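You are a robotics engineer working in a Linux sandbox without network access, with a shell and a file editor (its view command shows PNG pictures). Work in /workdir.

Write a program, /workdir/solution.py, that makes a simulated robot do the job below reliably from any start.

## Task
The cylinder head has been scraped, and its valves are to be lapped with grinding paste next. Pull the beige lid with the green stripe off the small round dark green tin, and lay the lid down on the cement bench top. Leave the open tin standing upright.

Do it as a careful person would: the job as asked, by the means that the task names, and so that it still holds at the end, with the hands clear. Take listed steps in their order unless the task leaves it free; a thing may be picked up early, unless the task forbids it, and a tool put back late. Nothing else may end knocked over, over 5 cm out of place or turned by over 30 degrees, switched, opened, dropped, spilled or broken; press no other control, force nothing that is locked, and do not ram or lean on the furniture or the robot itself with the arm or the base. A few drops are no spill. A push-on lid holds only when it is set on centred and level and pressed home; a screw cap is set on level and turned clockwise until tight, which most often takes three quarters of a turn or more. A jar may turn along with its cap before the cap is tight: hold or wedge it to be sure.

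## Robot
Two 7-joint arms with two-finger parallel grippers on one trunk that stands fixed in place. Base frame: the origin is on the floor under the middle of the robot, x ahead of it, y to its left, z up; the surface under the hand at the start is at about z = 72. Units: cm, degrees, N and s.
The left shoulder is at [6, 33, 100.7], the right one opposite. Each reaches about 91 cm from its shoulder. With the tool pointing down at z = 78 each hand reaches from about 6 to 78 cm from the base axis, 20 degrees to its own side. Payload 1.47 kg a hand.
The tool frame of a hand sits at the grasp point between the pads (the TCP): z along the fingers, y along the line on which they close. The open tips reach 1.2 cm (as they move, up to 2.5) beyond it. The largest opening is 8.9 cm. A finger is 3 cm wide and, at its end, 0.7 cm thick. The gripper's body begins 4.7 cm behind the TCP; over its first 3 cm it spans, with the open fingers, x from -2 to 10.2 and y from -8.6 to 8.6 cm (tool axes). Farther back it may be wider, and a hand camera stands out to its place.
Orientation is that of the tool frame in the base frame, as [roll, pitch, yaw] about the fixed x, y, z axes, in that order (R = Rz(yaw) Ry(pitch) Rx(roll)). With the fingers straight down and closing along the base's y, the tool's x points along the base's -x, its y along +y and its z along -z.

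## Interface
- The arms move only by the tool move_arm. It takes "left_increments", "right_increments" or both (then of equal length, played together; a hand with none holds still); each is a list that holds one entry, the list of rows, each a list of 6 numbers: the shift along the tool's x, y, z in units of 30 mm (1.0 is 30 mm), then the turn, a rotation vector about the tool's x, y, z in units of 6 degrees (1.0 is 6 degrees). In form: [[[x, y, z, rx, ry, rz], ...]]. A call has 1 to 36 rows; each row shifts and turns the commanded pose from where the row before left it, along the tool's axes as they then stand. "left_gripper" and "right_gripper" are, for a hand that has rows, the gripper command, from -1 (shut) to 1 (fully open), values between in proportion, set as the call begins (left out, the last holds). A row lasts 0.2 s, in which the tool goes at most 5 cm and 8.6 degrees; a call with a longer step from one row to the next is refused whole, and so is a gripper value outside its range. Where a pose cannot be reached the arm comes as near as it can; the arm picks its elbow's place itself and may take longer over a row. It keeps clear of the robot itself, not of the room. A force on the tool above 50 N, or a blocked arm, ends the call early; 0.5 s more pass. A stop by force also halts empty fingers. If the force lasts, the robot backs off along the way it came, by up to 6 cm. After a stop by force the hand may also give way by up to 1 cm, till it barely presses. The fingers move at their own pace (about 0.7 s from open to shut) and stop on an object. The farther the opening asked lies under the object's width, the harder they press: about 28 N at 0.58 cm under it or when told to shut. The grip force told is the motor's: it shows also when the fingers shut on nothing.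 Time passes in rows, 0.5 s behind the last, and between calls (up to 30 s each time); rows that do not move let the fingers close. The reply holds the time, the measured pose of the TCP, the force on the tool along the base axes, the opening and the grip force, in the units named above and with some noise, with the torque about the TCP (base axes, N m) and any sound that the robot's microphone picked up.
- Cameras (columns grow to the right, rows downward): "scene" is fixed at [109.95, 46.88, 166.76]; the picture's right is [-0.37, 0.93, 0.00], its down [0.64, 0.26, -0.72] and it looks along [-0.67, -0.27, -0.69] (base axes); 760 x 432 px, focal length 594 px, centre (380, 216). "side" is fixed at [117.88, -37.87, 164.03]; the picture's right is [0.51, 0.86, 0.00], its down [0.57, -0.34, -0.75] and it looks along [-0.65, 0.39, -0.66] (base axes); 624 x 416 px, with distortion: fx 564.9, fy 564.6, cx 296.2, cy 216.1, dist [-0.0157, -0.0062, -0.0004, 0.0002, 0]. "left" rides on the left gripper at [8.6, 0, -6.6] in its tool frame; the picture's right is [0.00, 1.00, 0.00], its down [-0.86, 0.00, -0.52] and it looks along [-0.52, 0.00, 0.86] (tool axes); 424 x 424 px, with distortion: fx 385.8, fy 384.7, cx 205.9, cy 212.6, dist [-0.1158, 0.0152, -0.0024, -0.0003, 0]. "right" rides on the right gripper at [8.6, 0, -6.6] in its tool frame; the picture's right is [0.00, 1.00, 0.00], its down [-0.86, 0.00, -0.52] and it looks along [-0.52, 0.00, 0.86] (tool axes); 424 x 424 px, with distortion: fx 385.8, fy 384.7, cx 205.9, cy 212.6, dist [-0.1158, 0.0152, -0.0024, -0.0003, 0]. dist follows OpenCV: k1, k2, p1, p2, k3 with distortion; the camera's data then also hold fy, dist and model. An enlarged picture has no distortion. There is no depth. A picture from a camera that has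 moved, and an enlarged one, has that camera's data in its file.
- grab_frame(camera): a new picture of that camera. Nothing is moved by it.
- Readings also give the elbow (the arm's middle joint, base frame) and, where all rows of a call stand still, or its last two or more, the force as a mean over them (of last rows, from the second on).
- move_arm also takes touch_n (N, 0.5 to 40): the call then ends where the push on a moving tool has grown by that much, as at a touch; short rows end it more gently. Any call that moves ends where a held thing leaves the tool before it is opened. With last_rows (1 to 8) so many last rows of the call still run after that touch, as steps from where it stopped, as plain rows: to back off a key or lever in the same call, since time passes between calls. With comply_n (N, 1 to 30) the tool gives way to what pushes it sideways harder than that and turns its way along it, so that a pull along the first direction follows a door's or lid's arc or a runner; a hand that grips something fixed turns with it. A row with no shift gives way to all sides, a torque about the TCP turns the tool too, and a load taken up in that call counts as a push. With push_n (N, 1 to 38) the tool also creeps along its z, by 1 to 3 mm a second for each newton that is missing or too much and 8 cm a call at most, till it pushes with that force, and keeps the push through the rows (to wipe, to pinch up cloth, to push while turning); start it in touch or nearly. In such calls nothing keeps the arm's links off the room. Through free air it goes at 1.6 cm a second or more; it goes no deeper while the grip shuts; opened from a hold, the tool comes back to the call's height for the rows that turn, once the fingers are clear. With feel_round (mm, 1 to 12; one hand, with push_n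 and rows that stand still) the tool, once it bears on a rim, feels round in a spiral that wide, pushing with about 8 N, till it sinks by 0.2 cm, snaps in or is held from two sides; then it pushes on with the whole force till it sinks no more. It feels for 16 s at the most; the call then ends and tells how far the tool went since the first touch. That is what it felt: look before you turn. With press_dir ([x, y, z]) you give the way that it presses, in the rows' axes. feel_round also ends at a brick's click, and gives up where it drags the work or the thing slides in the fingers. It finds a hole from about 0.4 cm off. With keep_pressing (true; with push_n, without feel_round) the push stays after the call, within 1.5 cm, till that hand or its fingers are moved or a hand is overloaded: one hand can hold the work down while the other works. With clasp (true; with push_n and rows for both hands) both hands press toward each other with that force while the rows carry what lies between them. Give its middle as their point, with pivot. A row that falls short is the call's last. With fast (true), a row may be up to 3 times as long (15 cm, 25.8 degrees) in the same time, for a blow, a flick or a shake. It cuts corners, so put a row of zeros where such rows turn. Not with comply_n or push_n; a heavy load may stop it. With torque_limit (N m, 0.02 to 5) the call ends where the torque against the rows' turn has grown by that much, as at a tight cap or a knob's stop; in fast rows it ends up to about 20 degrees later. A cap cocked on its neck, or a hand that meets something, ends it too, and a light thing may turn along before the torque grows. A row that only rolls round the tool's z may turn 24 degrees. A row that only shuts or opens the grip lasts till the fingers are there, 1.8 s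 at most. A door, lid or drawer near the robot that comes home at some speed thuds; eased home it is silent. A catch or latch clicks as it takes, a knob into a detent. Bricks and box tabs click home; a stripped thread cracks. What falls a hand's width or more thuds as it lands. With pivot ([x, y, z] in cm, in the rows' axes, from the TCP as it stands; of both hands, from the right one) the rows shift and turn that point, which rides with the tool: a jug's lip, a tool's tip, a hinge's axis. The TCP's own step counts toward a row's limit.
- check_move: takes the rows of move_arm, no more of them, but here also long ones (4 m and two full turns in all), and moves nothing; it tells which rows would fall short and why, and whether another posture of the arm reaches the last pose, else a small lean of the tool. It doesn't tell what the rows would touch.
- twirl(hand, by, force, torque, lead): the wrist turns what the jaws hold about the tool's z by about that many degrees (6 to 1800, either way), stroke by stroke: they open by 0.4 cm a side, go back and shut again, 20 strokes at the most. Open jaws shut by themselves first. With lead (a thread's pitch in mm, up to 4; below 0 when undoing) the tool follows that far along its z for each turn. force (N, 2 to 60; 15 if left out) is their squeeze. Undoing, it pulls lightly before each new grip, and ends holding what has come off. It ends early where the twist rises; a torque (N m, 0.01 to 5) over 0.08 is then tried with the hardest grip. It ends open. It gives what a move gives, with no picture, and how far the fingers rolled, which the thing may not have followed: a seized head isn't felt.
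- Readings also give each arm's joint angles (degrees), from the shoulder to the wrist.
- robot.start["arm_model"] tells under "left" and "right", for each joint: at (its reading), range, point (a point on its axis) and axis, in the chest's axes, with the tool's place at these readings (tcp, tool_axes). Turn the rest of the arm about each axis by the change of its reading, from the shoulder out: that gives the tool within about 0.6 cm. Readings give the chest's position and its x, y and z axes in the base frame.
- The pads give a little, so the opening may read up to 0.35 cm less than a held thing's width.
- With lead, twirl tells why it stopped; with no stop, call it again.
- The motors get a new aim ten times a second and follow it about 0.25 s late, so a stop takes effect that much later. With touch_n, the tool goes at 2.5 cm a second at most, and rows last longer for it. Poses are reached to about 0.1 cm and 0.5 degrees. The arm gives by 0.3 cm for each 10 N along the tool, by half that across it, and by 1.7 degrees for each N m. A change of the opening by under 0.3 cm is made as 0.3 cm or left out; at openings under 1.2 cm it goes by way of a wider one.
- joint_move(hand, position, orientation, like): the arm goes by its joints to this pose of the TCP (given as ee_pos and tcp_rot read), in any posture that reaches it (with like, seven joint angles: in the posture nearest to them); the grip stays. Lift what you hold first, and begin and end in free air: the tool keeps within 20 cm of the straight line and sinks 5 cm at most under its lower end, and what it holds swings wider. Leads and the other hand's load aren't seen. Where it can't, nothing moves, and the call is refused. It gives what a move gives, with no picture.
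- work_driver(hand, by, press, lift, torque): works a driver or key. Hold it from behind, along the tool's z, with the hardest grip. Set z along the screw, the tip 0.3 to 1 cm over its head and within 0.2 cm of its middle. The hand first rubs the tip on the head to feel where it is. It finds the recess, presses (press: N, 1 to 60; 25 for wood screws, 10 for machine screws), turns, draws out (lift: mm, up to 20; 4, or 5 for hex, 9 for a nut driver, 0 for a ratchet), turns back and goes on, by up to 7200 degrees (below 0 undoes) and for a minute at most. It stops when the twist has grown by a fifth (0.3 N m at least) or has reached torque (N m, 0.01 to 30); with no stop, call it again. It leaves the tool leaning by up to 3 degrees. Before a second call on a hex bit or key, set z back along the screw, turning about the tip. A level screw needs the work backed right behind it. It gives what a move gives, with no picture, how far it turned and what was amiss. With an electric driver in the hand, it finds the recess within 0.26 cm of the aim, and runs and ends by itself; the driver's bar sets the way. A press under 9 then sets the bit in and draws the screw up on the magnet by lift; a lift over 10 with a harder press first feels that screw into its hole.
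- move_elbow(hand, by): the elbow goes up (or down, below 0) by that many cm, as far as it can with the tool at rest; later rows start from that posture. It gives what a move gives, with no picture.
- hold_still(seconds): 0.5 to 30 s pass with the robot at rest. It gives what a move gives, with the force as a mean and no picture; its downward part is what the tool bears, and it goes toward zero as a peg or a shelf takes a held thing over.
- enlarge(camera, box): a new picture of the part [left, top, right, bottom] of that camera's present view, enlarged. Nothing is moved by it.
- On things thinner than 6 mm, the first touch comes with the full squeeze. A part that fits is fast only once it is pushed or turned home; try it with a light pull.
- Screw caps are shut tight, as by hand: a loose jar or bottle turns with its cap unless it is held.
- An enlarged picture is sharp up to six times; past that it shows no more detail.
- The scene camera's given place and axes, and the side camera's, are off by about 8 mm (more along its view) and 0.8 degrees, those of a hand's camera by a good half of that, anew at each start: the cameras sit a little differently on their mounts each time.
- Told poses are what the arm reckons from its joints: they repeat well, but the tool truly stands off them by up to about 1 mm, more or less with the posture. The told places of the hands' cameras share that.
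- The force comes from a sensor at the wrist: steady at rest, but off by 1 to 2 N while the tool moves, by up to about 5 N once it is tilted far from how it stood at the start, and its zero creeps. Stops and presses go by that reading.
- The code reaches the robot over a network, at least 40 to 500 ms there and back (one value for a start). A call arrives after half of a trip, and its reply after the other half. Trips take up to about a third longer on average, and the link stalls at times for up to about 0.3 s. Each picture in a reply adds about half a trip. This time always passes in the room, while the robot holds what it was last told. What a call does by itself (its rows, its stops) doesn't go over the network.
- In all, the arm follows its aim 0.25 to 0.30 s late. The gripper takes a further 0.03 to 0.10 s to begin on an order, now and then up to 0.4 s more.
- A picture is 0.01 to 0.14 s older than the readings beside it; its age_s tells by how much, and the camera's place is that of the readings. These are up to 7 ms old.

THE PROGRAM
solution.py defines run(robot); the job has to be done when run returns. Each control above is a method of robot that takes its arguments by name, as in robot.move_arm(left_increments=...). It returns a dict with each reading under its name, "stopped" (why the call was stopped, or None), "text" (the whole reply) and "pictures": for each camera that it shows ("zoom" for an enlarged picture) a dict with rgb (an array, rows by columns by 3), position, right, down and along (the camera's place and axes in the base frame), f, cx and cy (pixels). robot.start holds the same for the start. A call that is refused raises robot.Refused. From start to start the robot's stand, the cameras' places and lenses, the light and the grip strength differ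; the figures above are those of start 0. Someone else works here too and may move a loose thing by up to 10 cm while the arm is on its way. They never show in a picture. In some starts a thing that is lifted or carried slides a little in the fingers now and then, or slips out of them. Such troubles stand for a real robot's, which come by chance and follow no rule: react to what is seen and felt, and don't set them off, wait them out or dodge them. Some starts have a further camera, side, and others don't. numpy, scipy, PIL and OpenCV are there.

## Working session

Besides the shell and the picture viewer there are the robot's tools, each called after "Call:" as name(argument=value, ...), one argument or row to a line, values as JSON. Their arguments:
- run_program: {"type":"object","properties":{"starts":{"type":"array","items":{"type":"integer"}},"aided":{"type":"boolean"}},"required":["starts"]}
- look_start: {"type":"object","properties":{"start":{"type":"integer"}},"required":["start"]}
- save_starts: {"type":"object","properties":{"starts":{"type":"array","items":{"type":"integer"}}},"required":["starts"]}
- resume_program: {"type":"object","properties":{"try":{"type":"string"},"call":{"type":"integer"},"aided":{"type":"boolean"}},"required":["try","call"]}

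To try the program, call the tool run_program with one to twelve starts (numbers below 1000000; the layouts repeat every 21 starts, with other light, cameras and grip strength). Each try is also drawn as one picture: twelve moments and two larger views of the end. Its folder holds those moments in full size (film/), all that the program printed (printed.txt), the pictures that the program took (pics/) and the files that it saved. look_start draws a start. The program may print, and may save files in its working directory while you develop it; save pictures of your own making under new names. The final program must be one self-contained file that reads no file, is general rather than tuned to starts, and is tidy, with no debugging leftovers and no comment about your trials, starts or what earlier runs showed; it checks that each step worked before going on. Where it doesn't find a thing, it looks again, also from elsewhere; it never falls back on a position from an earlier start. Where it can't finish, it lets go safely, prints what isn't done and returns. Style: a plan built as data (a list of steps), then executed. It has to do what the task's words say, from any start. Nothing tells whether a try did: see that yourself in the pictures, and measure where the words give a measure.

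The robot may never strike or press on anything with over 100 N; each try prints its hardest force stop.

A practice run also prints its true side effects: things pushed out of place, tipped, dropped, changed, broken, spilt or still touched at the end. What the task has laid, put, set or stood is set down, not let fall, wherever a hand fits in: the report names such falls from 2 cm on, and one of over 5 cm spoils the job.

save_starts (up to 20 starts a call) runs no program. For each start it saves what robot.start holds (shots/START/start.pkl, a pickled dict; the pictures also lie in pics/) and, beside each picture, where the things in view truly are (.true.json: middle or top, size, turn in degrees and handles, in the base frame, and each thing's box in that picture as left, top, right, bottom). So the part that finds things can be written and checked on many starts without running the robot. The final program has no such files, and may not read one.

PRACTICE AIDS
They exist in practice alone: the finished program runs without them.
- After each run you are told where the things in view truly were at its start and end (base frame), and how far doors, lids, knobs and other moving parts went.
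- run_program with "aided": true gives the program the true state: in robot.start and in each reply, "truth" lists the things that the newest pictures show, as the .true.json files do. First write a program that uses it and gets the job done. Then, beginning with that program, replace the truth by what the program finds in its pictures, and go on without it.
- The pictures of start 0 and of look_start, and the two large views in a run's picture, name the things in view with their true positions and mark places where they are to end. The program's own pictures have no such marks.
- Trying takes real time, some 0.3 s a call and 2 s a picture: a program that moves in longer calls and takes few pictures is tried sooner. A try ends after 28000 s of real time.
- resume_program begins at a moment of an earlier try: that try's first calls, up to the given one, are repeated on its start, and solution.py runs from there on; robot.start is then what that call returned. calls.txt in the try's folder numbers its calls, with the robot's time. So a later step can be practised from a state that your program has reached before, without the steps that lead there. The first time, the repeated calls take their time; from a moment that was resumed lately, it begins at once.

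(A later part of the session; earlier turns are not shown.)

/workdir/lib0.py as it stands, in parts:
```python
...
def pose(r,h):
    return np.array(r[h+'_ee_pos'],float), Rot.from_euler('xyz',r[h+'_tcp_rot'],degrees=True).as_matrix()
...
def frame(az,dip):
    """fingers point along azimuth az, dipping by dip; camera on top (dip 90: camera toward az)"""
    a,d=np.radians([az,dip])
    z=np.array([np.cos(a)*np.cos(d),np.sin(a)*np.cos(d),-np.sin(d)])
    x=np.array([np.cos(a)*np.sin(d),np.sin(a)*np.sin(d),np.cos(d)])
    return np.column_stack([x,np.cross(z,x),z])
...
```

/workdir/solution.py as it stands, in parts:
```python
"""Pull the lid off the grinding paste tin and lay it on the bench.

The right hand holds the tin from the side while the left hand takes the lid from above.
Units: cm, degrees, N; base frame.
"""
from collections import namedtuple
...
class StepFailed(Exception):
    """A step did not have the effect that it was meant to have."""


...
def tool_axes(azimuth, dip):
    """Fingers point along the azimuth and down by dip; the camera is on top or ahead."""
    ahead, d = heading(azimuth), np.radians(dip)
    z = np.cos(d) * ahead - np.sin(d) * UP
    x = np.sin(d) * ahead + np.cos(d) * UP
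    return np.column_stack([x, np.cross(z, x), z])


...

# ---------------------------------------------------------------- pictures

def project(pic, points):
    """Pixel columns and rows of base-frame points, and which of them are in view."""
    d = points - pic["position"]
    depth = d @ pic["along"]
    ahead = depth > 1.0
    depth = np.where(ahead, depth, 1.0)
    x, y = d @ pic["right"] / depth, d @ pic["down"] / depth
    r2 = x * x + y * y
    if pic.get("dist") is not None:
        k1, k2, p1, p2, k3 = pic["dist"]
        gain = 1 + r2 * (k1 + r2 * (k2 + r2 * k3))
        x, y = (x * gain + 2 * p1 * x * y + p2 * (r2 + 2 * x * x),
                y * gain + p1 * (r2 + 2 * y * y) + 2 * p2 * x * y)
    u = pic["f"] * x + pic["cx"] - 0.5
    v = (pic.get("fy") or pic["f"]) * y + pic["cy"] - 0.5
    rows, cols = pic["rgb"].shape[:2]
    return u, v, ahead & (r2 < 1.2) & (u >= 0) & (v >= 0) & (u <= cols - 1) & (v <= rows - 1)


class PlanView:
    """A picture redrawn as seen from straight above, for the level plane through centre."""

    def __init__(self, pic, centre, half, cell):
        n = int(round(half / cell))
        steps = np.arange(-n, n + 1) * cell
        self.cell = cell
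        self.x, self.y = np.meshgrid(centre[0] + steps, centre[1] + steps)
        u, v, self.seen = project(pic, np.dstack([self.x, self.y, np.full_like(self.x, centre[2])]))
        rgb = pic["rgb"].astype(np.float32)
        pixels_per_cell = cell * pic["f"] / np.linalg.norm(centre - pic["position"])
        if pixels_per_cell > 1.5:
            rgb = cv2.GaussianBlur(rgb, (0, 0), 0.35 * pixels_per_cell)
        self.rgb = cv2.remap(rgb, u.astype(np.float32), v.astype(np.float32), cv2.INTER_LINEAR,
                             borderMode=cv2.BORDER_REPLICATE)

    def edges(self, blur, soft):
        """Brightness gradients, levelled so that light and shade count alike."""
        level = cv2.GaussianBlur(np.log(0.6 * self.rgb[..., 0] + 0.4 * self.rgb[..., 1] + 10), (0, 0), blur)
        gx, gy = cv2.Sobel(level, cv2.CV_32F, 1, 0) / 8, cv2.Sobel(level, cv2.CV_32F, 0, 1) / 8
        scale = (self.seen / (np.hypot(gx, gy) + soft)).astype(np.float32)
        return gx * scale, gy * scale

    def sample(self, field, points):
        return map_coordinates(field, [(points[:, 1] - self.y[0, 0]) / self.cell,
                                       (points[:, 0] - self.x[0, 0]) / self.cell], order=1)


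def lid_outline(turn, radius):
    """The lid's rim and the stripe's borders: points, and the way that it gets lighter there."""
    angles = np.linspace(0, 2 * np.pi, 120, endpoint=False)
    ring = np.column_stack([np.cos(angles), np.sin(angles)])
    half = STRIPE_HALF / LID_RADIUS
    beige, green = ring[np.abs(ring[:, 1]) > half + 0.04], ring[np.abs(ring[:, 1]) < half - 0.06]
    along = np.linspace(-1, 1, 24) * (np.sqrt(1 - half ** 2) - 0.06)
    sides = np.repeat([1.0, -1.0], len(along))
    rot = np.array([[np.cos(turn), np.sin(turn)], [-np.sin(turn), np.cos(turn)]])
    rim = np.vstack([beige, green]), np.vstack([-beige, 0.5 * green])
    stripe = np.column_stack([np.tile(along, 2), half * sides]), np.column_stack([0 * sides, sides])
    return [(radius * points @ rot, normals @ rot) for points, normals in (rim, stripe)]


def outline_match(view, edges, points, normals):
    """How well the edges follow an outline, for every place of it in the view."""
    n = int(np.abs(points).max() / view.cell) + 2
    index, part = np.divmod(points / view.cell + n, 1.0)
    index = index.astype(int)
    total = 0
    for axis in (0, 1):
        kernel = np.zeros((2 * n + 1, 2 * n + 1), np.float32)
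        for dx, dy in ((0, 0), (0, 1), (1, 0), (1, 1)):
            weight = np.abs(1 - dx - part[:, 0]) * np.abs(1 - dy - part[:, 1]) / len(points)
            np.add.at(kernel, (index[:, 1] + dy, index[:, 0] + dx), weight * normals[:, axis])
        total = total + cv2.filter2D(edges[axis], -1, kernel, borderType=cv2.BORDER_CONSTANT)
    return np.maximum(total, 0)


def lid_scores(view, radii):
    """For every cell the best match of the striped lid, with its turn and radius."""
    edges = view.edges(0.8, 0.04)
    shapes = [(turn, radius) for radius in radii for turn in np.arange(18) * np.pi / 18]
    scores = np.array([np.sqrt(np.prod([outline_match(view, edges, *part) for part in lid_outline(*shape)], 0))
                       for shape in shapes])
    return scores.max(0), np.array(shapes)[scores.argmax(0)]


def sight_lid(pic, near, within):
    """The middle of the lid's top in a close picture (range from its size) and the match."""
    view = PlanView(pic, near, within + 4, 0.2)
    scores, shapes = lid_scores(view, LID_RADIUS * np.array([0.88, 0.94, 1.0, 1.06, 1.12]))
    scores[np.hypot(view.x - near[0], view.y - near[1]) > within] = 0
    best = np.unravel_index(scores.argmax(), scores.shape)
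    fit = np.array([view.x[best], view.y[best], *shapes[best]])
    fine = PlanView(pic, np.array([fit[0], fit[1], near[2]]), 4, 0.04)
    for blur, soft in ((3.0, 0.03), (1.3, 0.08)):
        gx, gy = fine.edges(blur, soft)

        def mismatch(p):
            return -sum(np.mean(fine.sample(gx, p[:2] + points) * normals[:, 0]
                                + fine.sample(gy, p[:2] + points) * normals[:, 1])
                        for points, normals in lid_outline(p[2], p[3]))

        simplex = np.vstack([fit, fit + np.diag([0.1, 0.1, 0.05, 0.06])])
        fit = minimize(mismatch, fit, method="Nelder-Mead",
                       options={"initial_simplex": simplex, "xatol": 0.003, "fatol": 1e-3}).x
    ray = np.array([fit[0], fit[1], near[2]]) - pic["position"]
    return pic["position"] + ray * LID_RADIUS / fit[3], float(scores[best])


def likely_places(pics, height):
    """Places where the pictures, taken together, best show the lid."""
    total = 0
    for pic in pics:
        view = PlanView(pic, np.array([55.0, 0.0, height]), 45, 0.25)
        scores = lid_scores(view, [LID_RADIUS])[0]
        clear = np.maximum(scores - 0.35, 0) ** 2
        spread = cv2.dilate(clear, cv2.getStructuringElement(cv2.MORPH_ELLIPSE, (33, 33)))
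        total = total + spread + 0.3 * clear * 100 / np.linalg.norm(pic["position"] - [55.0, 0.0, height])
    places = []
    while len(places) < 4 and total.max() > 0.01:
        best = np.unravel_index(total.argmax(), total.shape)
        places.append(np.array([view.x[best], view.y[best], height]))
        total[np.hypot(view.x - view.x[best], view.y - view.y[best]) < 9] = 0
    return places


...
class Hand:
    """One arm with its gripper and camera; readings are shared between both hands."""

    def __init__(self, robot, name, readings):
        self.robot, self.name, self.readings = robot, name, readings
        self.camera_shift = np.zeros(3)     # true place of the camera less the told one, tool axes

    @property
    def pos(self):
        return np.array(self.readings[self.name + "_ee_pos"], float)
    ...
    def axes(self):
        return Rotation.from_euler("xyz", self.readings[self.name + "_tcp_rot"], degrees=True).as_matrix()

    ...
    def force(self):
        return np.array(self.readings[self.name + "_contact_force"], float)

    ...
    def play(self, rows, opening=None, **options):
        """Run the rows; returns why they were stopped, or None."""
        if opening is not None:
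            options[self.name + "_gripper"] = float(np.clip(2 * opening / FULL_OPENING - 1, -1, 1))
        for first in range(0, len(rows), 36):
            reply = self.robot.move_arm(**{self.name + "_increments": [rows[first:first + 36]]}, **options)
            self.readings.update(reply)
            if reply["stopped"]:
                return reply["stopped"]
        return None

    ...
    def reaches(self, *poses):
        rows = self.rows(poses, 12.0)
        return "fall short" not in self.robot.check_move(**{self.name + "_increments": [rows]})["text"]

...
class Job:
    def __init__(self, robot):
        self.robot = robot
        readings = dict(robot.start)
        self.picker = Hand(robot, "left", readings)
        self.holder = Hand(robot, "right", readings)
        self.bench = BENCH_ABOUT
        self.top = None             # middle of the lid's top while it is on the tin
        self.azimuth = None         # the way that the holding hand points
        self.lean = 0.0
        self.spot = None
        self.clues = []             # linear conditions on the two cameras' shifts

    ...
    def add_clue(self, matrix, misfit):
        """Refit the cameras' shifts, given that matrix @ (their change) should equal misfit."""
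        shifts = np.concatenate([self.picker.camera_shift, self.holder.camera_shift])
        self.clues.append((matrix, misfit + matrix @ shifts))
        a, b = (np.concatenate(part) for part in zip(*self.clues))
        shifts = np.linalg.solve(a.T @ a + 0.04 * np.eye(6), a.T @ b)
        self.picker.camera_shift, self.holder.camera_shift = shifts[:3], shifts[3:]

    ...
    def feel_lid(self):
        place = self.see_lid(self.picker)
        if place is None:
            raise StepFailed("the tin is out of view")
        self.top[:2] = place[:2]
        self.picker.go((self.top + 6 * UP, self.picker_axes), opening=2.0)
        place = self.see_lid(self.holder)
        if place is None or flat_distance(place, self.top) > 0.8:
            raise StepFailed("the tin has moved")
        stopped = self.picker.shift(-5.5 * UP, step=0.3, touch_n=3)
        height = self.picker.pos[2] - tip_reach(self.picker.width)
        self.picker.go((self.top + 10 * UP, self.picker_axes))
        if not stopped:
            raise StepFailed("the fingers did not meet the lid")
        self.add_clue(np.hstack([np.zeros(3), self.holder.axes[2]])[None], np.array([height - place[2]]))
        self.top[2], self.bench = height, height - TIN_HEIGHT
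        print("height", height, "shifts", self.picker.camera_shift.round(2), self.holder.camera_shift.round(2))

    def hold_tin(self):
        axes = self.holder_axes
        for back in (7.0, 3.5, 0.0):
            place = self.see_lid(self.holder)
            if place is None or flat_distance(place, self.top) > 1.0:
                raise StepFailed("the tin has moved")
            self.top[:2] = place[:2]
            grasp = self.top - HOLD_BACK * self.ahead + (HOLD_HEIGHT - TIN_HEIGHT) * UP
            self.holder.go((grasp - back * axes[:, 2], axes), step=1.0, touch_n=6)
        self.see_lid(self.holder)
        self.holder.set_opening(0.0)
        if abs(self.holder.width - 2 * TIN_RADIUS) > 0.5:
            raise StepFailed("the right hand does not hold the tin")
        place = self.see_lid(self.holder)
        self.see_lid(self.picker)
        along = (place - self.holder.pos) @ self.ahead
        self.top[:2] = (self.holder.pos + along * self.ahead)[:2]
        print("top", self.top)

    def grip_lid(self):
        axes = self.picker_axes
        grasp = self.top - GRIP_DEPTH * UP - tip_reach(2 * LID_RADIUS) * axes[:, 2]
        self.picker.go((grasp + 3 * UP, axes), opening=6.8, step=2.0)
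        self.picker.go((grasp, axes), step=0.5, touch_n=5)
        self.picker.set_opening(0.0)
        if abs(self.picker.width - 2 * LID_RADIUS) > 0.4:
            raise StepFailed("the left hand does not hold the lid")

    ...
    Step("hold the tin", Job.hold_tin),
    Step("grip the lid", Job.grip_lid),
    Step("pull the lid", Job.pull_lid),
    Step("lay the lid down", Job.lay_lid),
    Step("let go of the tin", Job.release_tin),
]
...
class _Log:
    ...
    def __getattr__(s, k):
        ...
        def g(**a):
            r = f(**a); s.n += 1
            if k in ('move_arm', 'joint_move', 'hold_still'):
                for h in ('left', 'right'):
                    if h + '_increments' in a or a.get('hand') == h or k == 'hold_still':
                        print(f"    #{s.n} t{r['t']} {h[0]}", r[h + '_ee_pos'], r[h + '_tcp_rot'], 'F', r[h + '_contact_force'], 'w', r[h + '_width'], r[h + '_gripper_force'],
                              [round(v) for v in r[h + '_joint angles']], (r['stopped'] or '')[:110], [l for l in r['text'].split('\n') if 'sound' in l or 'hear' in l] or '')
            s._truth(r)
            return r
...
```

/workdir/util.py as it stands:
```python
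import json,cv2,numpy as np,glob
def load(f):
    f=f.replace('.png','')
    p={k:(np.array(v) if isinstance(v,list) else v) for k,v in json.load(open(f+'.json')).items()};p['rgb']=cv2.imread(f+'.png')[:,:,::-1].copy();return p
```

View /workdir/s.png

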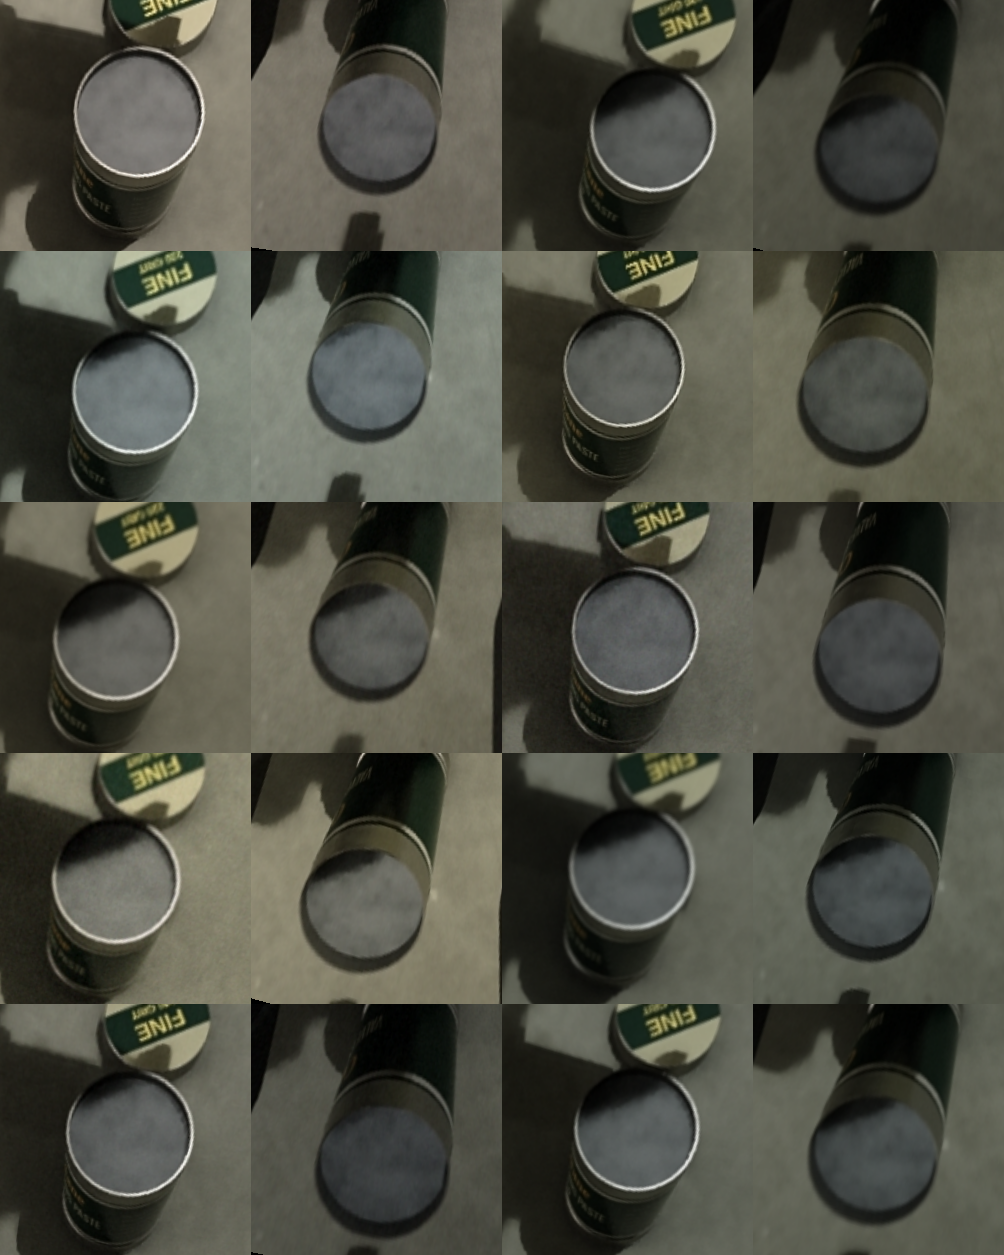

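```bash
cd /workdir && cp main.py main_v1.py && cat > main.py <<'EOF'
"""Pull the lid off the grinding paste tin and lay it on the bench.

The right hand holds the tin from the side while the left hand takes the lid from above.
Units: cm, degrees, N; base frame.
"""
from collections import namedtuple

import cv2
import numpy as np
from scipy.ndimage import map_coordinates
from scipy.optimize import minimize
from scipy.spatial.transform import Rotation

# The tin and its lid.
TIN_WIDTH = 5.0
TIN_HEIGHT = 6.3            # with the lid on
MOUTH_HEIGHT = 5.8
LID_WIDTH = 5.3
LID_DEPTH = 0.9
FACE_RADIUS = 2.57          # the lid's printed face
STRIPE_HALF = 1.0
BENCH_ABOUT = 72.0

# The robot.
FULL_OPENING = 8.9
TIP_REACH = ([0.0, 3.1, 5.3, 6.7, 8.9], [2.42, 2.47, 2.22, 1.95, 1.22])   # opening -> tips beyond the TCP
TIP_HALF_WIDTH = 1.5
SHOULDER = {"left": np.array([6.0, 33.0]), "right": np.array([6.0, -33.0])}
EASY_REACH = 66.0
HOLD_POSTURE = [45, 30, -30, 125, 120, 80, -150]    # right arm, wrist riding high over the bench
PICK_POSTURE = [35, 20, 0, 105, 0, 55, 110]         # left arm, camera turned away from the right hand
UP = np.array([0.0, 0.0, 1.0])

# The grips.
HOLD_DIP = 18.0             # the holding hand points down by this much
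HOLD_HEIGHT = 2.7           # its TCP over the bench
HOLD_BACK = 0.7             # and short of the tin's axis
GRIP_DEPTH = 0.9            # the picking hand's tips under the lid's top
CARRY_LIFT = 1.6
MOST_PULL = 42.0

SURE_MATCH = 0.48           # to take a new sighting for the lid
FAIR_MATCH = 0.38           # to follow a lid that has been found
ROUND_MATCH = 0.4
ATTEMPTS = 5

# What is known of the lid.
LOST, ON_TIN, FALLEN, IN_HAND, LAID = "not found", "on the tin", "fallen", "in the hand", "laid down"


class StepFailed(Exception):
    """A step did not have the effect that it was meant to have."""


def heading(angle):
    return np.array([np.cos(np.radians(angle)), np.sin(np.radians(angle)), 0.0])


def bearing(origin, target):
    return float(np.degrees(np.arctan2(target[1] - origin[1], target[0] - origin[0])))


def flat_distance(a, b):
    return float(np.hypot(a[0] - b[0], a[1] - b[1]))


def at_height(place, z):
    return np.array([place[0], place[1], z])


def tool_axes(azimuth, dip):
    """Fingers point along the azimuth and down by dip; the camera is on top or ahead."""
    ahead, d = heading(azimuth), np.radians(dip)
    z = np.cos(d) * ahead - np.sin(d) * UP
    x = np.sin(d) * ahead + np.cos(d) * UP
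    return np.column_stack([x, np.cross(z, x), z])


def tips_at(place, axes, opening):
    """The pose that brings the middle of the fingertips to a place."""
    return place - np.interp(opening, *TIP_REACH) * axes[:, 2], axes


# ---------------------------------------------------------------- pictures

def project(pic, points):
    """Pixel columns and rows of base-frame points, and which of them are in view."""
    d = points - pic["position"]
    depth = d @ pic["along"]
    ahead = depth > 1.0
    depth = np.where(ahead, depth, 1.0)
    x, y = d @ pic["right"] / depth, d @ pic["down"] / depth
    r2 = x * x + y * y
    if pic.get("dist") is not None:
        k1, k2, p1, p2, k3 = pic["dist"]
        gain = 1 + r2 * (k1 + r2 * (k2 + r2 * k3))
        x, y = (x * gain + 2 * p1 * x * y + p2 * (r2 + 2 * x * x),
                y * gain + p1 * (r2 + 2 * y * y) + 2 * p2 * x * y)
    u = pic["f"] * x + pic["cx"] - 0.5
    v = (pic.get("fy") or pic["f"]) * y + pic["cy"] - 0.5
    rows, cols = pic["rgb"].shape[:2]
    return u, v, ahead & (r2 < 1.2) & (u >= 0) & (v >= 0) & (u <= cols - 1) & (v <= rows - 1)


class PlanView:
    """A picture redrawn as seen from straight above, for the level plane through centre."""

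    def __init__(self, pic, centre, half, cell):
        n = int(round(half / cell))
        steps = np.arange(-n, n + 1) * cell
        self.cell, self.z = cell, centre[2]
        self.x, self.y = np.meshgrid(centre[0] + steps, centre[1] + steps)
        u, v, self.seen = project(pic, np.dstack([self.x, self.y, np.full_like(self.x, self.z)]))
        rgb = pic["rgb"].astype(np.float32)
        pixels_per_cell = cell * pic["f"] / np.linalg.norm(centre - pic["position"])
        if pixels_per_cell > 1.5:
            rgb = cv2.GaussianBlur(rgb, (0, 0), 0.35 * pixels_per_cell)
        self.rgb = cv2.remap(rgb, u.astype(np.float32), v.astype(np.float32), cv2.INTER_LINEAR,
                             borderMode=cv2.BORDER_REPLICATE)

    def edges(self, blur, soft):
        """Brightness gradients, levelled so that light and shade count alike."""
        level = cv2.GaussianBlur(np.log(0.6 * self.rgb[..., 0] + 0.4 * self.rgb[..., 1] + 10), (0, 0), blur)
        gx, gy = cv2.Sobel(level, cv2.CV_32F, 1, 0) / 8, cv2.Sobel(level, cv2.CV_32F, 0, 1) / 8
        scale = (self.seen / (np.hypot(gx, gy) + soft)).astype(np.float32)
        return gx * scale, gy * scale

    def sample(self, field, points):
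        return map_coordinates(field, [(points[:, 1] - self.y[0, 0]) / self.cell,
                                       (points[:, 0] - self.x[0, 0]) / self.cell], order=1)

    def around(self, place, radius):
        return np.hypot(self.x - place[0], self.y - place[1]) <= radius

    def peak(self, scores):
        """The cell with the highest score, and its place."""
        cell = np.unravel_index(scores.argmax(), scores.shape)
        return cell, np.array([self.x[cell], self.y[cell], self.z])


def unit_ring(turns=1):
    angles = turns * np.linspace(0, 2 * np.pi, 120, endpoint=False)
    return np.column_stack([np.cos(angles), np.sin(angles)])


def lid_outline(turn, radius):
    """The lid's rim and the stripe's borders: points, and the way that it gets lighter there."""
    ring, half = unit_ring(), STRIPE_HALF / FACE_RADIUS
    beige, green = ring[np.abs(ring[:, 1]) > half + 0.04], ring[np.abs(ring[:, 1]) < half - 0.06]
    along = np.linspace(-1, 1, 24) * (np.sqrt(1 - half ** 2) - 0.06)
    sides = np.repeat([1.0, -1.0], len(along))
    rot = np.array([[np.cos(turn), np.sin(turn)], [-np.sin(turn), np.cos(turn)]])
    rim = np.vstack([beige, green]), np.vstack([-beige, 0.5 * green])
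    stripe = np.column_stack([np.tile(along, 2), half * sides]), np.column_stack([0 * sides, sides])
    return [(radius * points @ rot, normals @ rot) for points, normals in (rim, stripe)]


def outline_match(view, edges, points, normals):
    """How well the edges follow an outline, for every place of it in the view."""
    n = int(np.abs(points).max() / view.cell) + 2
    index, part = np.divmod(points / view.cell + n, 1.0)
    index = index.astype(int)
    total = 0
    for axis in (0, 1):
        kernel = np.zeros((2 * n + 1, 2 * n + 1), np.float32)
        for dx, dy in ((0, 0), (0, 1), (1, 0), (1, 1)):
            weight = np.abs(1 - dx - part[:, 0]) * np.abs(1 - dy - part[:, 1]) / len(points)
            np.add.at(kernel, (index[:, 1] + dy, index[:, 0] + dx), weight * normals[:, axis])
        total = total + cv2.filter2D(edges[axis], -1, kernel, borderType=cv2.BORDER_CONSTANT)
    return np.maximum(total, 0)


def lid_scores(view, radii):
    """For every cell the best match of the striped lid, with its turn and radius."""
    edges = view.edges(0.8, 0.04)
    shapes = [(turn, radius) for radius in radii for turn in np.arange(18) * np.pi / 18]
    scores = np.array([np.sqrt(np.prod([outline_match(view, edges, *part) for part in lid_outline(*shape)], 0))
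                       for shape in shapes])
    return scores.max(0), np.array(shapes)[scores.argmax(0)]


def sight_lid(pic, near, within):
    """The middle of the lid's top in a close picture (range from its size) and the match."""
    view = PlanView(pic, near, within + 4, 0.2)
    scores, shapes = lid_scores(view, FACE_RADIUS * np.array([0.88, 0.94, 1.0, 1.06, 1.12]))
    cell, place = view.peak(scores * view.around(near, within))
    fit = np.array([*place[:2], *shapes[cell]])
    fine = PlanView(pic, place, 4, 0.04)
    for blur, soft in ((3.0, 0.03), (1.3, 0.08)):
        gx, gy = fine.edges(blur, soft)

        def mismatch(p):
            return -sum(np.mean(fine.sample(gx, p[:2] + points) * normals[:, 0]
                                + fine.sample(gy, p[:2] + points) * normals[:, 1])
                        for points, normals in lid_outline(p[2], p[3]))

        simplex = np.vstack([fit, fit + np.diag([0.1, 0.1, 0.05, 0.06])])
        fit = minimize(mismatch, fit, method="Nelder-Mead",
                       options={"initial_simplex": simplex, "xatol": 0.003, "fatol": 1e-3}).x
    ray = at_height(fit, near[2]) - pic["position"]
    return pic["position"] + ray * FACE_RADIUS / fit[3], float(scores[cell])


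def sight_round(pic, near, within, width, but_not=None):
    """The middle of a level rim of that width at near's height, light or dark, and the match."""
    view = PlanView(pic, near, within + 4, 0.1)
    gx, gy = view.edges(1.0, 0.015)
    unsigned = gx * gx - gy * gy, 2 * gx * gy
    scores = np.max([outline_match(view, unsigned, part * width / 2 * unit_ring(), unit_ring(2))
                     for part in (0.9, 0.94, 0.98, 1.02)], 0) * view.around(near, within)
    if but_not is not None:
        ray = but_not - pic["position"]
        scores *= ~view.around(pic["position"] + ray * (near[2] - pic["position"][2]) / ray[2], 2.5)
    cell, place = view.peak(scores)
    return place, float(scores[cell])


def likely_places(pics, height):
    """Places where the pictures, taken together, best show the lid."""
    middle = np.array([55.0, 0.0, height])
    total = 0
    for pic in pics:
        view = PlanView(pic, middle, 45, 0.25)
        clear = np.maximum(lid_scores(view, [FACE_RADIUS])[0] - 0.35, 0) ** 2
        spread = cv2.dilate(clear, cv2.getStructuringElement(cv2.MORPH_ELLIPSE, (33, 33)))
        total = total + spread + 0.3 * clear * 100 / np.linalg.norm(pic["position"] - middle)
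    places = []
    while len(places) < 3 and total.max() > 0.01:
        places.append(view.peak(total)[1])
        total = total * ~view.around(places[-1], 9)
    return places


def clear_spots(pics, tin, azimuth):
    """Places on the bench beside the tin's foot, those with most room for lid and hand first."""
    views = [PlanView(pic, tin, 32, 0.25) for pic in pics]
    marks = [cv2.dilate(((np.hypot(*view.edges(1.0, 0.05)) > 0.5) | ~view.seen).astype(np.uint8), np.ones((9, 9)))
             for view in views]
    view = views[0]
    clutter = np.min(marks, 0) * ~view.around(tin, 4.5)

    def crowding(spot):
        fingers, camera = view.around(spot, 5.5), view.around(spot + 9 * heading(azimuth), 5.0)
        return clutter[fingers].mean() + clutter[camera].mean() + 0.01 * flat_distance(spot, tin)

    fan = [(9, angle) for angle in (0, -25, 25, -50, 50)] + [(13, angle) for angle in range(-75, 76, 25)]
    return sorted((tin + out * heading(azimuth + angle) for out, angle in fan), key=crowding)


# ---------------------------------------------------------------- hands

class Hand:
    """One arm with its gripper and camera; readings are shared between both hands."""

    def __init__(self, robot, name, readings):
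        self.robot, self.name, self.readings = robot, name, readings
        self.camera_shift = np.zeros(3)     # true place of the camera less the told one, tool axes
        self.home = self.pos, self.axes
        self.home_posture = [float(angle) for angle in readings[name + "_joint angles"]]
        self.last_picture = None

    @property
    def pos(self):
        return np.array(self.readings[self.name + "_ee_pos"], float)

    @property
    def axes(self):
        return Rotation.from_euler("xyz", self.readings[self.name + "_tcp_rot"], degrees=True).as_matrix()

    @property
    def width(self):
        return float(self.readings[self.name + "_width"])

    @property
    def force(self):
        return np.array(self.readings[self.name + "_contact_force"], float)

    @property
    def lowest(self):
        """Height of the fingertips' lower corner."""
        x, _, z = self.axes[2]
        return self.pos[2] + np.interp(self.width, *TIP_REACH) * z - TIP_HALF_WIDTH * abs(x)

    def holds(self, width):
        return abs(self.width - width) < 0.45 and self.readings[self.name + "_gripper_force"] > 8

    def rows(self, poses, step):
        pos, axes, rows = self.pos, self.axes, []
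        for goal, goal_axes in poses:
            turn = Rotation.from_matrix(axes.T @ goal_axes).as_rotvec(degrees=True)
            n = int(max(np.linalg.norm(goal - pos) / step, np.linalg.norm(turn) / 8.0)) + 1
            for _ in range(n):
                rows.append([*(axes.T @ (goal - pos) / n / 3.0).tolist(), *(turn / n / 6.0).tolist()])
                axes = axes @ Rotation.from_rotvec(turn / n, degrees=True).as_matrix()
            pos = goal
        return rows

    def play(self, rows, opening=None, **options):
        """Run the rows; returns why they were stopped, or None."""
        if opening is not None:
            options[self.name + "_gripper"] = float(np.clip(2 * opening / FULL_OPENING - 1, -1, 1))
        for first in range(0, len(rows), 36):
            reply = self.robot.move_arm(**{self.name + "_increments": [rows[first:first + 36]]}, **options)
            self.readings.update(reply)
            if reply["stopped"]:
                return reply["stopped"]
        return None

    def move(self, *poses, step=3.0, **options):
        return self.play(self.rows(poses, step), **options)

    def shift(self, by, **options):
        return self.move((self.pos + by, self.axes), **options)

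    def check_arrival(self, goal, stopped):
        miss = np.linalg.norm(self.pos - goal)
        if stopped or miss > 0.7:
            raise StepFailed(f"the {self.name} hand ended {miss:.1f} cm off its goal ({stopped or 'not stopped'})")

    def go(self, *poses, **options):
        """A move along straight lines that has to arrive."""
        self.check_arrival(poses[-1][0], self.move(*poses, **options))

    def swing(self, pose, posture):
        """A move by the joints, through free air, that has to arrive."""
        orientation = Rotation.from_matrix(pose[1]).as_euler("xyz", degrees=True)
        reply = self.robot.joint_move(hand=self.name, position=pose[0].tolist(),
                                      orientation=orientation.tolist(), like=posture)
        self.readings.update(reply)
        self.check_arrival(pose[0], reply["stopped"])

    def reaches(self, *poses):
        rows = self.rows(poses, 12.0)
        return "fall short" not in self.robot.check_move(**{self.name + "_increments": [rows]})["text"]

    def within_reach(self, place):
        """The place, drawn in toward the shoulder where the arm would be stretched."""
        out = place[:2] - SHOULDER[self.name]
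        return at_height(SHOULDER[self.name] + out * min(1.0, EASY_REACH / np.linalg.norm(out)), place[2])

    def set_opening(self, opening):
        self.play([[0.0] * 6], opening=opening)

    def picture(self):
        pic = dict(self.robot.grab_frame(camera=self.name)["pictures"][self.name])
        pic["position"] = np.asarray(pic["position"]) + self.axes @ self.camera_shift
        self.last_picture = pic
        return pic


# ---------------------------------------------------------------- the job

class Job:
    def __init__(self, robot):
        self.robot = robot
        readings = dict(robot.start)
        self.picker = Hand(robot, "left", readings)
        self.holder = Hand(robot, "right", readings)
        self.state = LOST
        self.bench = BENCH_ABOUT
        self.lid = None             # middle of the lid's top
        self.tin = None             # middle of the tin's foot, once it has been held
        self.azimuth = None         # the way that the holding hand points
        self.picker_axes = None
        self.spots = []             # where the lid may be laid, best first
        self.clues = []             # linear conditions on the two cameras' shifts

    @property
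    def ahead(self):
        return heading(self.azimuth)

    @property
    def holder_axes(self):
        return tool_axes(self.azimuth, HOLD_DIP)

    def lid_grasp(self, axes):
        depth = min(GRIP_DEPTH, self.lid[2] - self.bench - 0.15 - TIP_HALF_WIDTH * abs(axes[2, 0]))
        return tips_at(self.lid - depth * UP, axes, LID_WIDTH)

    # ---- looking

    def see_lid(self, hand, near, least=FAIR_MATCH):
        """Where that hand's camera shows the lid, or None. On the bench it may lie face down."""
        pic = hand.picture()
        heights = [near[2]] if self.state != LOST else [self.bench + TIN_HEIGHT, self.bench + LID_DEPTH]
        for height in heights:
            place, match = sight_lid(pic, at_height(near, height), 13.0)
            print("   see", hand.name, place.round(2), round(match, 2))  # DEV
            if match > least and abs(place[2] - height) < 2.5:
                return place
        if self.tin is not None and heights[-1] < self.bench + 3:
            place, match = sight_round(pic, at_height(near, self.bench + LID_DEPTH), 13.0, LID_WIDTH,
                                       but_not=self.tin + MOUTH_HEIGHT * UP)
            print("   round", hand.name, place.round(2), round(match, 2))  # DEV
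            if match > ROUND_MATCH:
                return place
        return None

    def follow_lid(self, hand, drift=np.inf):
        """Bring the lid's place up to date from that hand's camera; returns the sighting."""
        place = self.see_lid(hand, self.lid)
        if place is None or flat_distance(place, self.lid) > drift:
            raise StepFailed(f"the {hand.name} hand's camera does not show the lid where it was")
        self.lid = at_height(place, self.lid[2])
        return place

    def add_clue(self, matrix, misfit):
        """Refit the cameras' shifts, given that matrix @ (their change) should equal misfit."""
        if np.linalg.norm(misfit) > 3.0:
            raise StepFailed("the sightings of the lid disagree")
        shifts = np.concatenate([self.picker.camera_shift, self.holder.camera_shift])
        self.clues.append((matrix, misfit + matrix @ shifts))
        a, b = (np.concatenate(part) for part in zip(*self.clues))
        shifts = np.linalg.solve(a.T @ a + 0.04 * np.eye(6), a.T @ b)
        self.picker.camera_shift, self.holder.camera_shift = shifts[:3], shifts[3:]
        print("   shifts", shifts.round(2))  # DEV

    def compare_cameras(self):
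        from_above, from_side = self.follow_lid(self.picker), self.follow_lid(self.holder)
        self.add_clue(np.hstack([self.picker.axes, -self.holder.axes]), from_side - from_above)

    def places_to_search(self):
        if self.lid is not None:
            yield self.lid
        pics = [self.robot.grab_frame(camera=name)["pictures"][name] for name in self.robot.start["pictures"]]
        yield from likely_places(pics, self.bench + TIN_HEIGHT)
        if self.tin is not None:
            yield from likely_places(pics, self.bench + LID_DEPTH)
        yield from (np.array([x, y, self.bench]) for y in (0, 22, -22) for x in (56, 44, 68))

    def choose_lean(self, azimuth, leans):
        """Lean the picking hand away from the holding one, and further if its reach asks for it."""
        for lean in leans:
            self.picker_axes = tool_axes(azimuth, 90 + lean)
            grasp = self.lid_grasp(self.picker_axes)[0]
            if self.picker.reaches((grasp + 6 * UP, self.picker_axes), (grasp, self.picker_axes)):
                return
        raise StepFailed("the left hand does not reach the lid")

    # ---- steps

    def find_lid(self):
        for place in self.places_to_search():
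            sides = [(self.picker, 1), (self.holder, -1)]
            for hand, side in sides if place[1] >= 0 else sides[::-1]:
                lookout = np.array([place[0] - 8, side * max(side * place[1], 11), hand.home[0][2]])
                hand.move((hand.within_reach(lookout), hand.home[1]))
                seen = self.see_lid(hand, place, SURE_MATCH)
                if seen is not None:
                    on_tin = seen[2] - self.bench > (TIN_HEIGHT + LID_DEPTH) / 2
                    self.lid = at_height(seen, self.bench + (TIN_HEIGHT if on_tin else LID_DEPTH))
                    self.state = ON_TIN if on_tin else FALLEN
                    return
        raise StepFailed("no picture shows the lid")

    def bring_holder(self):
        self.azimuth = bearing(SHOULDER["right"], self.lid) + 42
        self.holder.swing((self.lid - 13 * self.ahead + 11 * UP, self.holder_axes), HOLD_POSTURE)
        self.follow_lid(self.holder)
        self.holder.go((self.lid - 13 * self.ahead + 4 * UP, self.holder_axes))

    def choose_spots(self):
        pics = [self.holder.last_picture, self.picker.picture()]
        self.spots = clear_spots(pics, at_height(self.lid, self.bench), self.azimuth)
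        print("   spots", np.round(self.spots[:3], 1).tolist())  # DEV

    def match_cameras(self):
        """Both hands sight the lid, the left one turned two ways, which tells how their cameras sit."""
        self.picker.go((self.picker.within_reach(self.lid + 13 * UP), self.picker.home[1]))
        self.compare_cameras()
        self.picker.swing((self.picker.within_reach(self.lid + 13 * UP), tool_axes(self.azimuth, 100)), PICK_POSTURE)
        self.compare_cameras()

    def feel_lid(self):
        self.follow_lid(self.picker)
        self.choose_lean(self.azimuth, (10, 20, 28))
        self.picker.go(tips_at(self.lid + 3.5 * UP, self.picker_axes, 2.0), opening=2.0)
        seen = self.follow_lid(self.holder, drift=0.8)
        touched = self.picker.shift(-5.5 * UP, step=0.3, touch_n=3)
        height = self.picker.lowest - 0.1
        self.picker.go(tips_at(self.lid + 7 * UP, self.picker_axes, 2.0))
        if not touched or abs(height - self.lid[2]) > 1.8:
            raise StepFailed("the fingers did not meet the lid")
        self.add_clue(np.hstack([np.zeros(3), self.holder.axes[2]])[None], np.array([height - seen[2]]))
        self.lid[2] = height
        if self.tin is None:
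            self.bench = height - TIN_HEIGHT
        print("   height", height)  # DEV

    def hold_tin(self):
        axes = self.holder_axes
        for back in (7.0, 3.5, 0.0):
            self.follow_lid(self.holder, drift=1.0)
            grasp = at_height(self.lid - HOLD_BACK * self.ahead, self.bench + HOLD_HEIGHT)
            self.holder.go((grasp - back * axes[:, 2], axes), step=1.0, touch_n=6)
        self.holder.set_opening(0.0)
        if not self.holder.holds(TIN_WIDTH):
            raise StepFailed("the right hand does not hold the tin")
        self.follow_lid(self.holder, drift=2.0)
        self.tin = at_height(self.holder.pos + (self.lid - self.holder.pos) @ self.ahead * self.ahead, self.bench)
        if flat_distance(self.lid, self.tin) < 0.6:
            self.lid = at_height(self.tin, self.lid[2])
        print("   tin", self.tin)  # DEV

    def grip_lid(self):
        grasp, axes = self.lid_grasp(self.picker_axes)
        self.picker.go((grasp + 3 * UP, axes), opening=6.9, step=2.0)
        self.picker.go((grasp, axes), step=0.5, touch_n=5)
        self.unloaded = self.picker.force
        self.picker.set_opening(0.0)
        if not self.picker.holds(LID_WIDTH):
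            raise StepFailed("the left hand does not hold the lid")

    def pull_lid(self):
        """Pull in short strokes until the hands have parted and the load is gone."""
        grasp, gap = self.picker.pos, self.picker.pos[2] - self.holder.pos[2]
        stroke = [[*(self.picker.axes.T @ UP * 0.2 / 3.0).tolist(), 0.0, 0.0, 0.0]] * 2
        for _ in range(14):
            stopped = self.picker.play(stroke)
            load = self.unloaded[2] - self.picker.force[2]
            if stopped or load > MOST_PULL or not (self.picker.holds(LID_WIDTH) and self.holder.holds(TIN_WIDTH)):
                break
            if load < 3 and self.picker.pos[2] - self.holder.pos[2] - gap > 0.7:
                self.state = IN_HAND
                self.picker.move((at_height(grasp, max(grasp[2] + CARRY_LIFT, self.picker.pos[2])), self.picker_axes))
                return
        raise StepFailed("the lid did not come away in the fingers")

    def pick_up_lid(self):
        """Take a fallen lid from the bench, the fingers passing on either side of the tin."""
        away = bearing(self.lid - heading(90) if self.tin is None else self.tin, self.lid)
        azimuth = (away + 40) % 180 - 40
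        self.holder.move(self.holder.home)
        self.picker.swing((self.picker.within_reach(self.lid + 16 * UP), tool_axes(azimuth, 90)), PICK_POSTURE)
        self.follow_lid(self.picker)
        self.choose_lean(azimuth, (0, 10, 20))
        self.picker.go(tips_at(self.lid + 7 * UP, self.picker_axes, LID_WIDTH), opening=6.9)
        self.follow_lid(self.picker, drift=1.5)
        self.grip_lid()
        self.state = IN_HAND
        self.picker.shift(CARRY_LIFT * UP, step=0.5)
        self.spots = [at_height(self.lid + out * heading(away), self.bench) for out in (2.0, 0.0)]

    def lay_lid(self):
        axes, carry = self.picker_axes, self.picker.pos[2]
        for spot in self.spots:
            down = tips_at(spot, axes, LID_WIDTH)[0]
            over = at_height(down, carry)
            if not self.picker.holds(LID_WIDTH):
                raise StepFailed("the lid has slipped out of the fingers")
            if not self.picker.reaches((over, axes), (down, axes)):
                continue
            blocked = self.picker.move((over, axes), (down + 1.5 * UP, axes), step=1.0, touch_n=5)
            touched = not blocked and self.picker.shift(-2.2 * UP, step=0.25, touch_n=3)
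            if touched and self.picker.holds(LID_WIDTH):
                self.picker.set_opening(6.6)
                self.lid, self.state = spot + LID_DEPTH * UP, LAID
                self.picker.go((self.picker.pos + 11 * UP, axes), step=2.0)
                return
            self.picker.move((at_height(self.picker.pos, carry), axes))
        raise StepFailed("no free spot for the lid")

    def release_tin(self):
        if self.holder.holds(TIN_WIDTH):
            self.holder.shift(-1.5 * UP, step=0.1, touch_n=2.5)
        if self.holder.pos[2] < self.bench + 9:
            self.holder.set_opening(FULL_OPENING)
            self.holder.shift(-8 * self.holder.axes[:, 2], step=1.5)
            self.holder.go((self.holder.pos + 10 * UP, self.holder.axes))

    def check_lid(self):
        for hand in (self.picker, self.holder):
            place = self.see_lid(hand, self.lid)
            if place is not None and abs(place[2] - self.lid[2]) < 1.0:
                return
        self.state = LOST
        raise StepFailed("the lid is not seen lying on the bench")

    def check_tin(self):
        for hand in (self.holder, self.picker):
            place, match = sight_round(hand.picture(), self.tin + MOUTH_HEIGHT * UP, 2.0, TIN_WIDTH)
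            print("   mouth", hand.name, place.round(2), round(match, 2))  # DEV
            if match > ROUND_MATCH:
                return
        raise StepFailed("the tin is not seen standing open and upright")

    def let_go(self):
        """Set down what is held, open the hands and take them back to where they began."""
        if self.picker.holds(LID_WIDTH):
            if self.state == IN_HAND:
                self.picker.shift(-9 * UP, step=0.4, touch_n=3)
            else:
                self.picker.move(self.lid_grasp(self.picker.axes), step=0.5)
        if self.picker.width > 3:
            self.picker.set_opening(min(self.picker.width + 1.3, FULL_OPENING))
        if self.state != LAID:
            self.state = LOST
        self.picker.move((at_height(self.picker.pos, max(self.picker.pos[2], self.bench + 20)), self.picker.axes))
        self.picker.set_opening(FULL_OPENING)
        self.release_tin()
        for hand in (self.holder, self.picker):
            hand.swing(hand.home, hand.home_posture)


Step = namedtuple("Step", "name when action")

PLAN = [
    Step("find the lid", LOST, Job.find_lid),
    Step("bring the right hand to the tin's side", ON_TIN, Job.bring_holder),
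    Step("choose clear spots for the lid", ON_TIN, Job.choose_spots),
    Step("match the hands' cameras", ON_TIN, Job.match_cameras),
    Step("feel the lid's height", ON_TIN, Job.feel_lid),
    Step("hold the tin", ON_TIN, Job.hold_tin),
    Step("grip the lid", ON_TIN, Job.grip_lid),
    Step("pull the lid off", ON_TIN, Job.pull_lid),
    Step("pick the fallen lid up", FALLEN, Job.pick_up_lid),
    Step("lay the lid down", IN_HAND, Job.lay_lid),
    Step("let go of the tin", LAID, Job.release_tin),
    Step("check the lid", LAID, Job.check_lid),
    Step("check the tin", LAID, Job.check_tin),
]


def run(robot):
    job = Job(robot)
    for _ in range(ATTEMPTS):
        try:
            for step in PLAN:
                if step.when == job.state:
                    print("==", step.name)  # DEV
                    step.action(job)
            print("Done: the lid lies on the bench and the open tin stands upright.")
            return
        except (StepFailed, robot.Refused) as trouble:
            print(f"Could not {step.name}: {trouble}")
        try:
            job.let_go()
        except (StepFailed, robot.Refused) as trouble:
            print(f"Could not draw the hands back: {trouble}")
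    print(f"Not done: could not {step.name}.")
EOF
cat > devwrap.py <<'EOF'


# ---- development logging only
import builtins as _b
_run = run
_logf = None
def print(*a):
    _b.print(*a, file=_logf, flush=True)
    s = str(a[0])
    if s.startswith(('Could', 'Done', 'Not done', '!!')):
        _b.print(*[str(x)[:200] for x in a])
class _Log:
    def __init__(s, r):
        s._r = r; s.start = r.start; s.Refused = r.Refused; s.n = 0; s.where = {}
        s._truth(r.start)
    def _truth(s, r):
        for t in r.get('truth', []) or []:
            c = t.get('centre')
            if c is None: continue
            old = s.where.get(t['name'])
            new = (c, t.get('tilt'))
            if (old is None and 'tin' in t['name']) or (old is not None and (np.abs(np.array(old[0]) - c).max() > 0.15 or abs((old[1] or 0) - (new[1] or 0)) > 2)):
                print('      TRUE', t['name'], c, 'tilt', t.get('tilt'), 'yaw', t.get('yaw'))
                s.where[t['name']] = new
            s.where.setdefault(t['name'], new)
    def __getattr__(s, k):
        f = getattr(s._r, k)
        def g(**a):
            r = f(**a); s.n += 1
            if k in ('move_arm', 'joint_move', 'hold_still'):
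                for h in ('left', 'right'):
                    if h + '_increments' in a or a.get('hand') == h or k == 'hold_still':
                        print(f"    #{s.n} t{r['t']} {h[0]}", r[h + '_ee_pos'], r[h + '_tcp_rot'], 'F', r[h + '_contact_force'], 'w', r[h + '_width'], r[h + '_gripper_force'],
                              [round(v) for v in r[h + '_joint angles']], (r['stopped'] or '')[:110], [l for l in r['text'].split('\n') if 'sound' in l or 'hear' in l] or '')
            if k == 'check_move' and 'fall short' in r['text']:
                print('    check', r['text'][:300])
            s._truth(r)
            return r
        return g
def run(robot):
    global _logf
    _logf = open('log.txt', 'w')
    _run(_Log(robot))
EOF
cat main.py devwrap.py > solution.py
cat > t6.py <<'EOF'
import sys,glob,re,time
from main import *
from util import load
for st in (0,1,2,3,4,6,7,9,10,11):
    d=f'runs/007_start{st}/pics/'
    fs=sorted(glob.glob(d+'*.png'))
    tin=[float(x) for x in re.search(r'paste tin \[(.*?)\]',open(f'runs/007_start{st}/printed.txt').read()).group(1).split(',')]
    o=''
    for cam in ('right','left'):
        p=load([f for f in fs if cam in f][-1])
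        pl,m=sight_round(p,np.array([tin[0],tin[1],77.8]),2,5.0); o+=f' | {cam} {m:.2f} {(pl-tin)[:2].round(1)}'
        pl,m=sight_round(p,np.array([tin[0]+2,tin[1]+9,72.9]),13,5.3,but_not=np.array([tin[0],tin[1],77.8])); o+=f' lid {m:.2f} {(pl-tin)[:2].round(1)}'
    r=load([f for f in fs if 'right' in f][2]); l=load(d+'000_left.png')
    for p in (r,l):
        pl,m=sight_round(p,np.array([tin[0],tin[1]+18,72.9]),10,5.3,but_not=np.array([tin[0],tin[1],78.3])); o+=f' none {m:.2f}'
    t=np.array([tin[0],tin[1],72.])
    print(st,o,np.round(np.array(clear_spots([r,l],t,78)[:2])-t,1)[:,:2].tolist())
EOF
python t6.py
```

```text
0  | right 0.76 [0.4 0.2] lid 0.63 [2.5 9.5] | left 0.71 [ 0.1 -0.4] lid 0.64 [1.9 8.8] none 0.22 none 0.20 [[1.9, 8.8], [5.4, 7.2]]
1  | right 0.78 [ 0.9 -0.2] lid 0.69 [3.7 8.4] | left 0.71 [ 0.  -1.2] lid 0.71 [2.7 8. ] none 0.23 none 0.15 [[1.9, 8.8], [5.4, 7.2]]
2  | right 0.71 [ 0.3 -0.7] lid 0.64 [2.7 8.1] | left 0.65 [-0.4 -0.2] lid 0.70 [2.  8.9] none 0.22 none 0.17 [[1.9, 8.8], [5.4, 7.2]]
3  | right 0.75 [-0.2  0.3] lid 0.68 [1.6 8.8] | left 0.64 [-0.6 -0.9] lid 0.72 [1.5 9.2] none 0.24 none 0.17 [[1.9, 8.8], [7.9, 4.2]]
4  | right 0.76 [-0.5 -0.5] lid 0.67 [2. 8.] | left 0.74 [-0.3 -0.6] lid 0.70 [2.2 8.3] none 0.23 none 0.18 [[1.9, 8.8], [5.4, 7.2]]
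6  | right 0.73 [ 0.2 -0.2] lid 0.68 [2.1 8.7] | left 0.73 [ 0.  -1.4] lid 0.70 [2.  8.5] none 0.27 none 0.19 [[1.9, 8.8], [5.4, 7.2]]
7  | right 0.76 [-0.5 -0.1] lid 0.61 [2.3 8.5] | left 0.73 [-0.6 -1.3] lid 0.67 [2.2 8. ] none 0.24 none 0.17 [[1.9, 8.8], [5.4, 7.2]]
9  | right 0.77 [0.1 0.3] lid 0.58 [2.8 8.9] | left 0.74 [-0.3 -0.8] lid 0.69 [2.6 8.6] none 0.21 none 0.19 [[1.9, 8.8], [5.4, 7.2]]
10  | right 0.79 [ 0.1 -0.2] lid 0.65 [2.3 8.4] | left 0.62 [ 0.4 -1.8] lid 0.68 [2.6 8.5] none 0.23 none 0.18 [[1.9, 8.8], [5.4, 7.2]]
11  | right 0.76 [0.3 0. ] lid 0.67 [3.  8.6] | left 0.74 [-0.2 -1.2] lid 0.70 [2.7 8.6] none 0.23 none 0.17 [[1.9, 8.8], [5.4, 7.2]]
```

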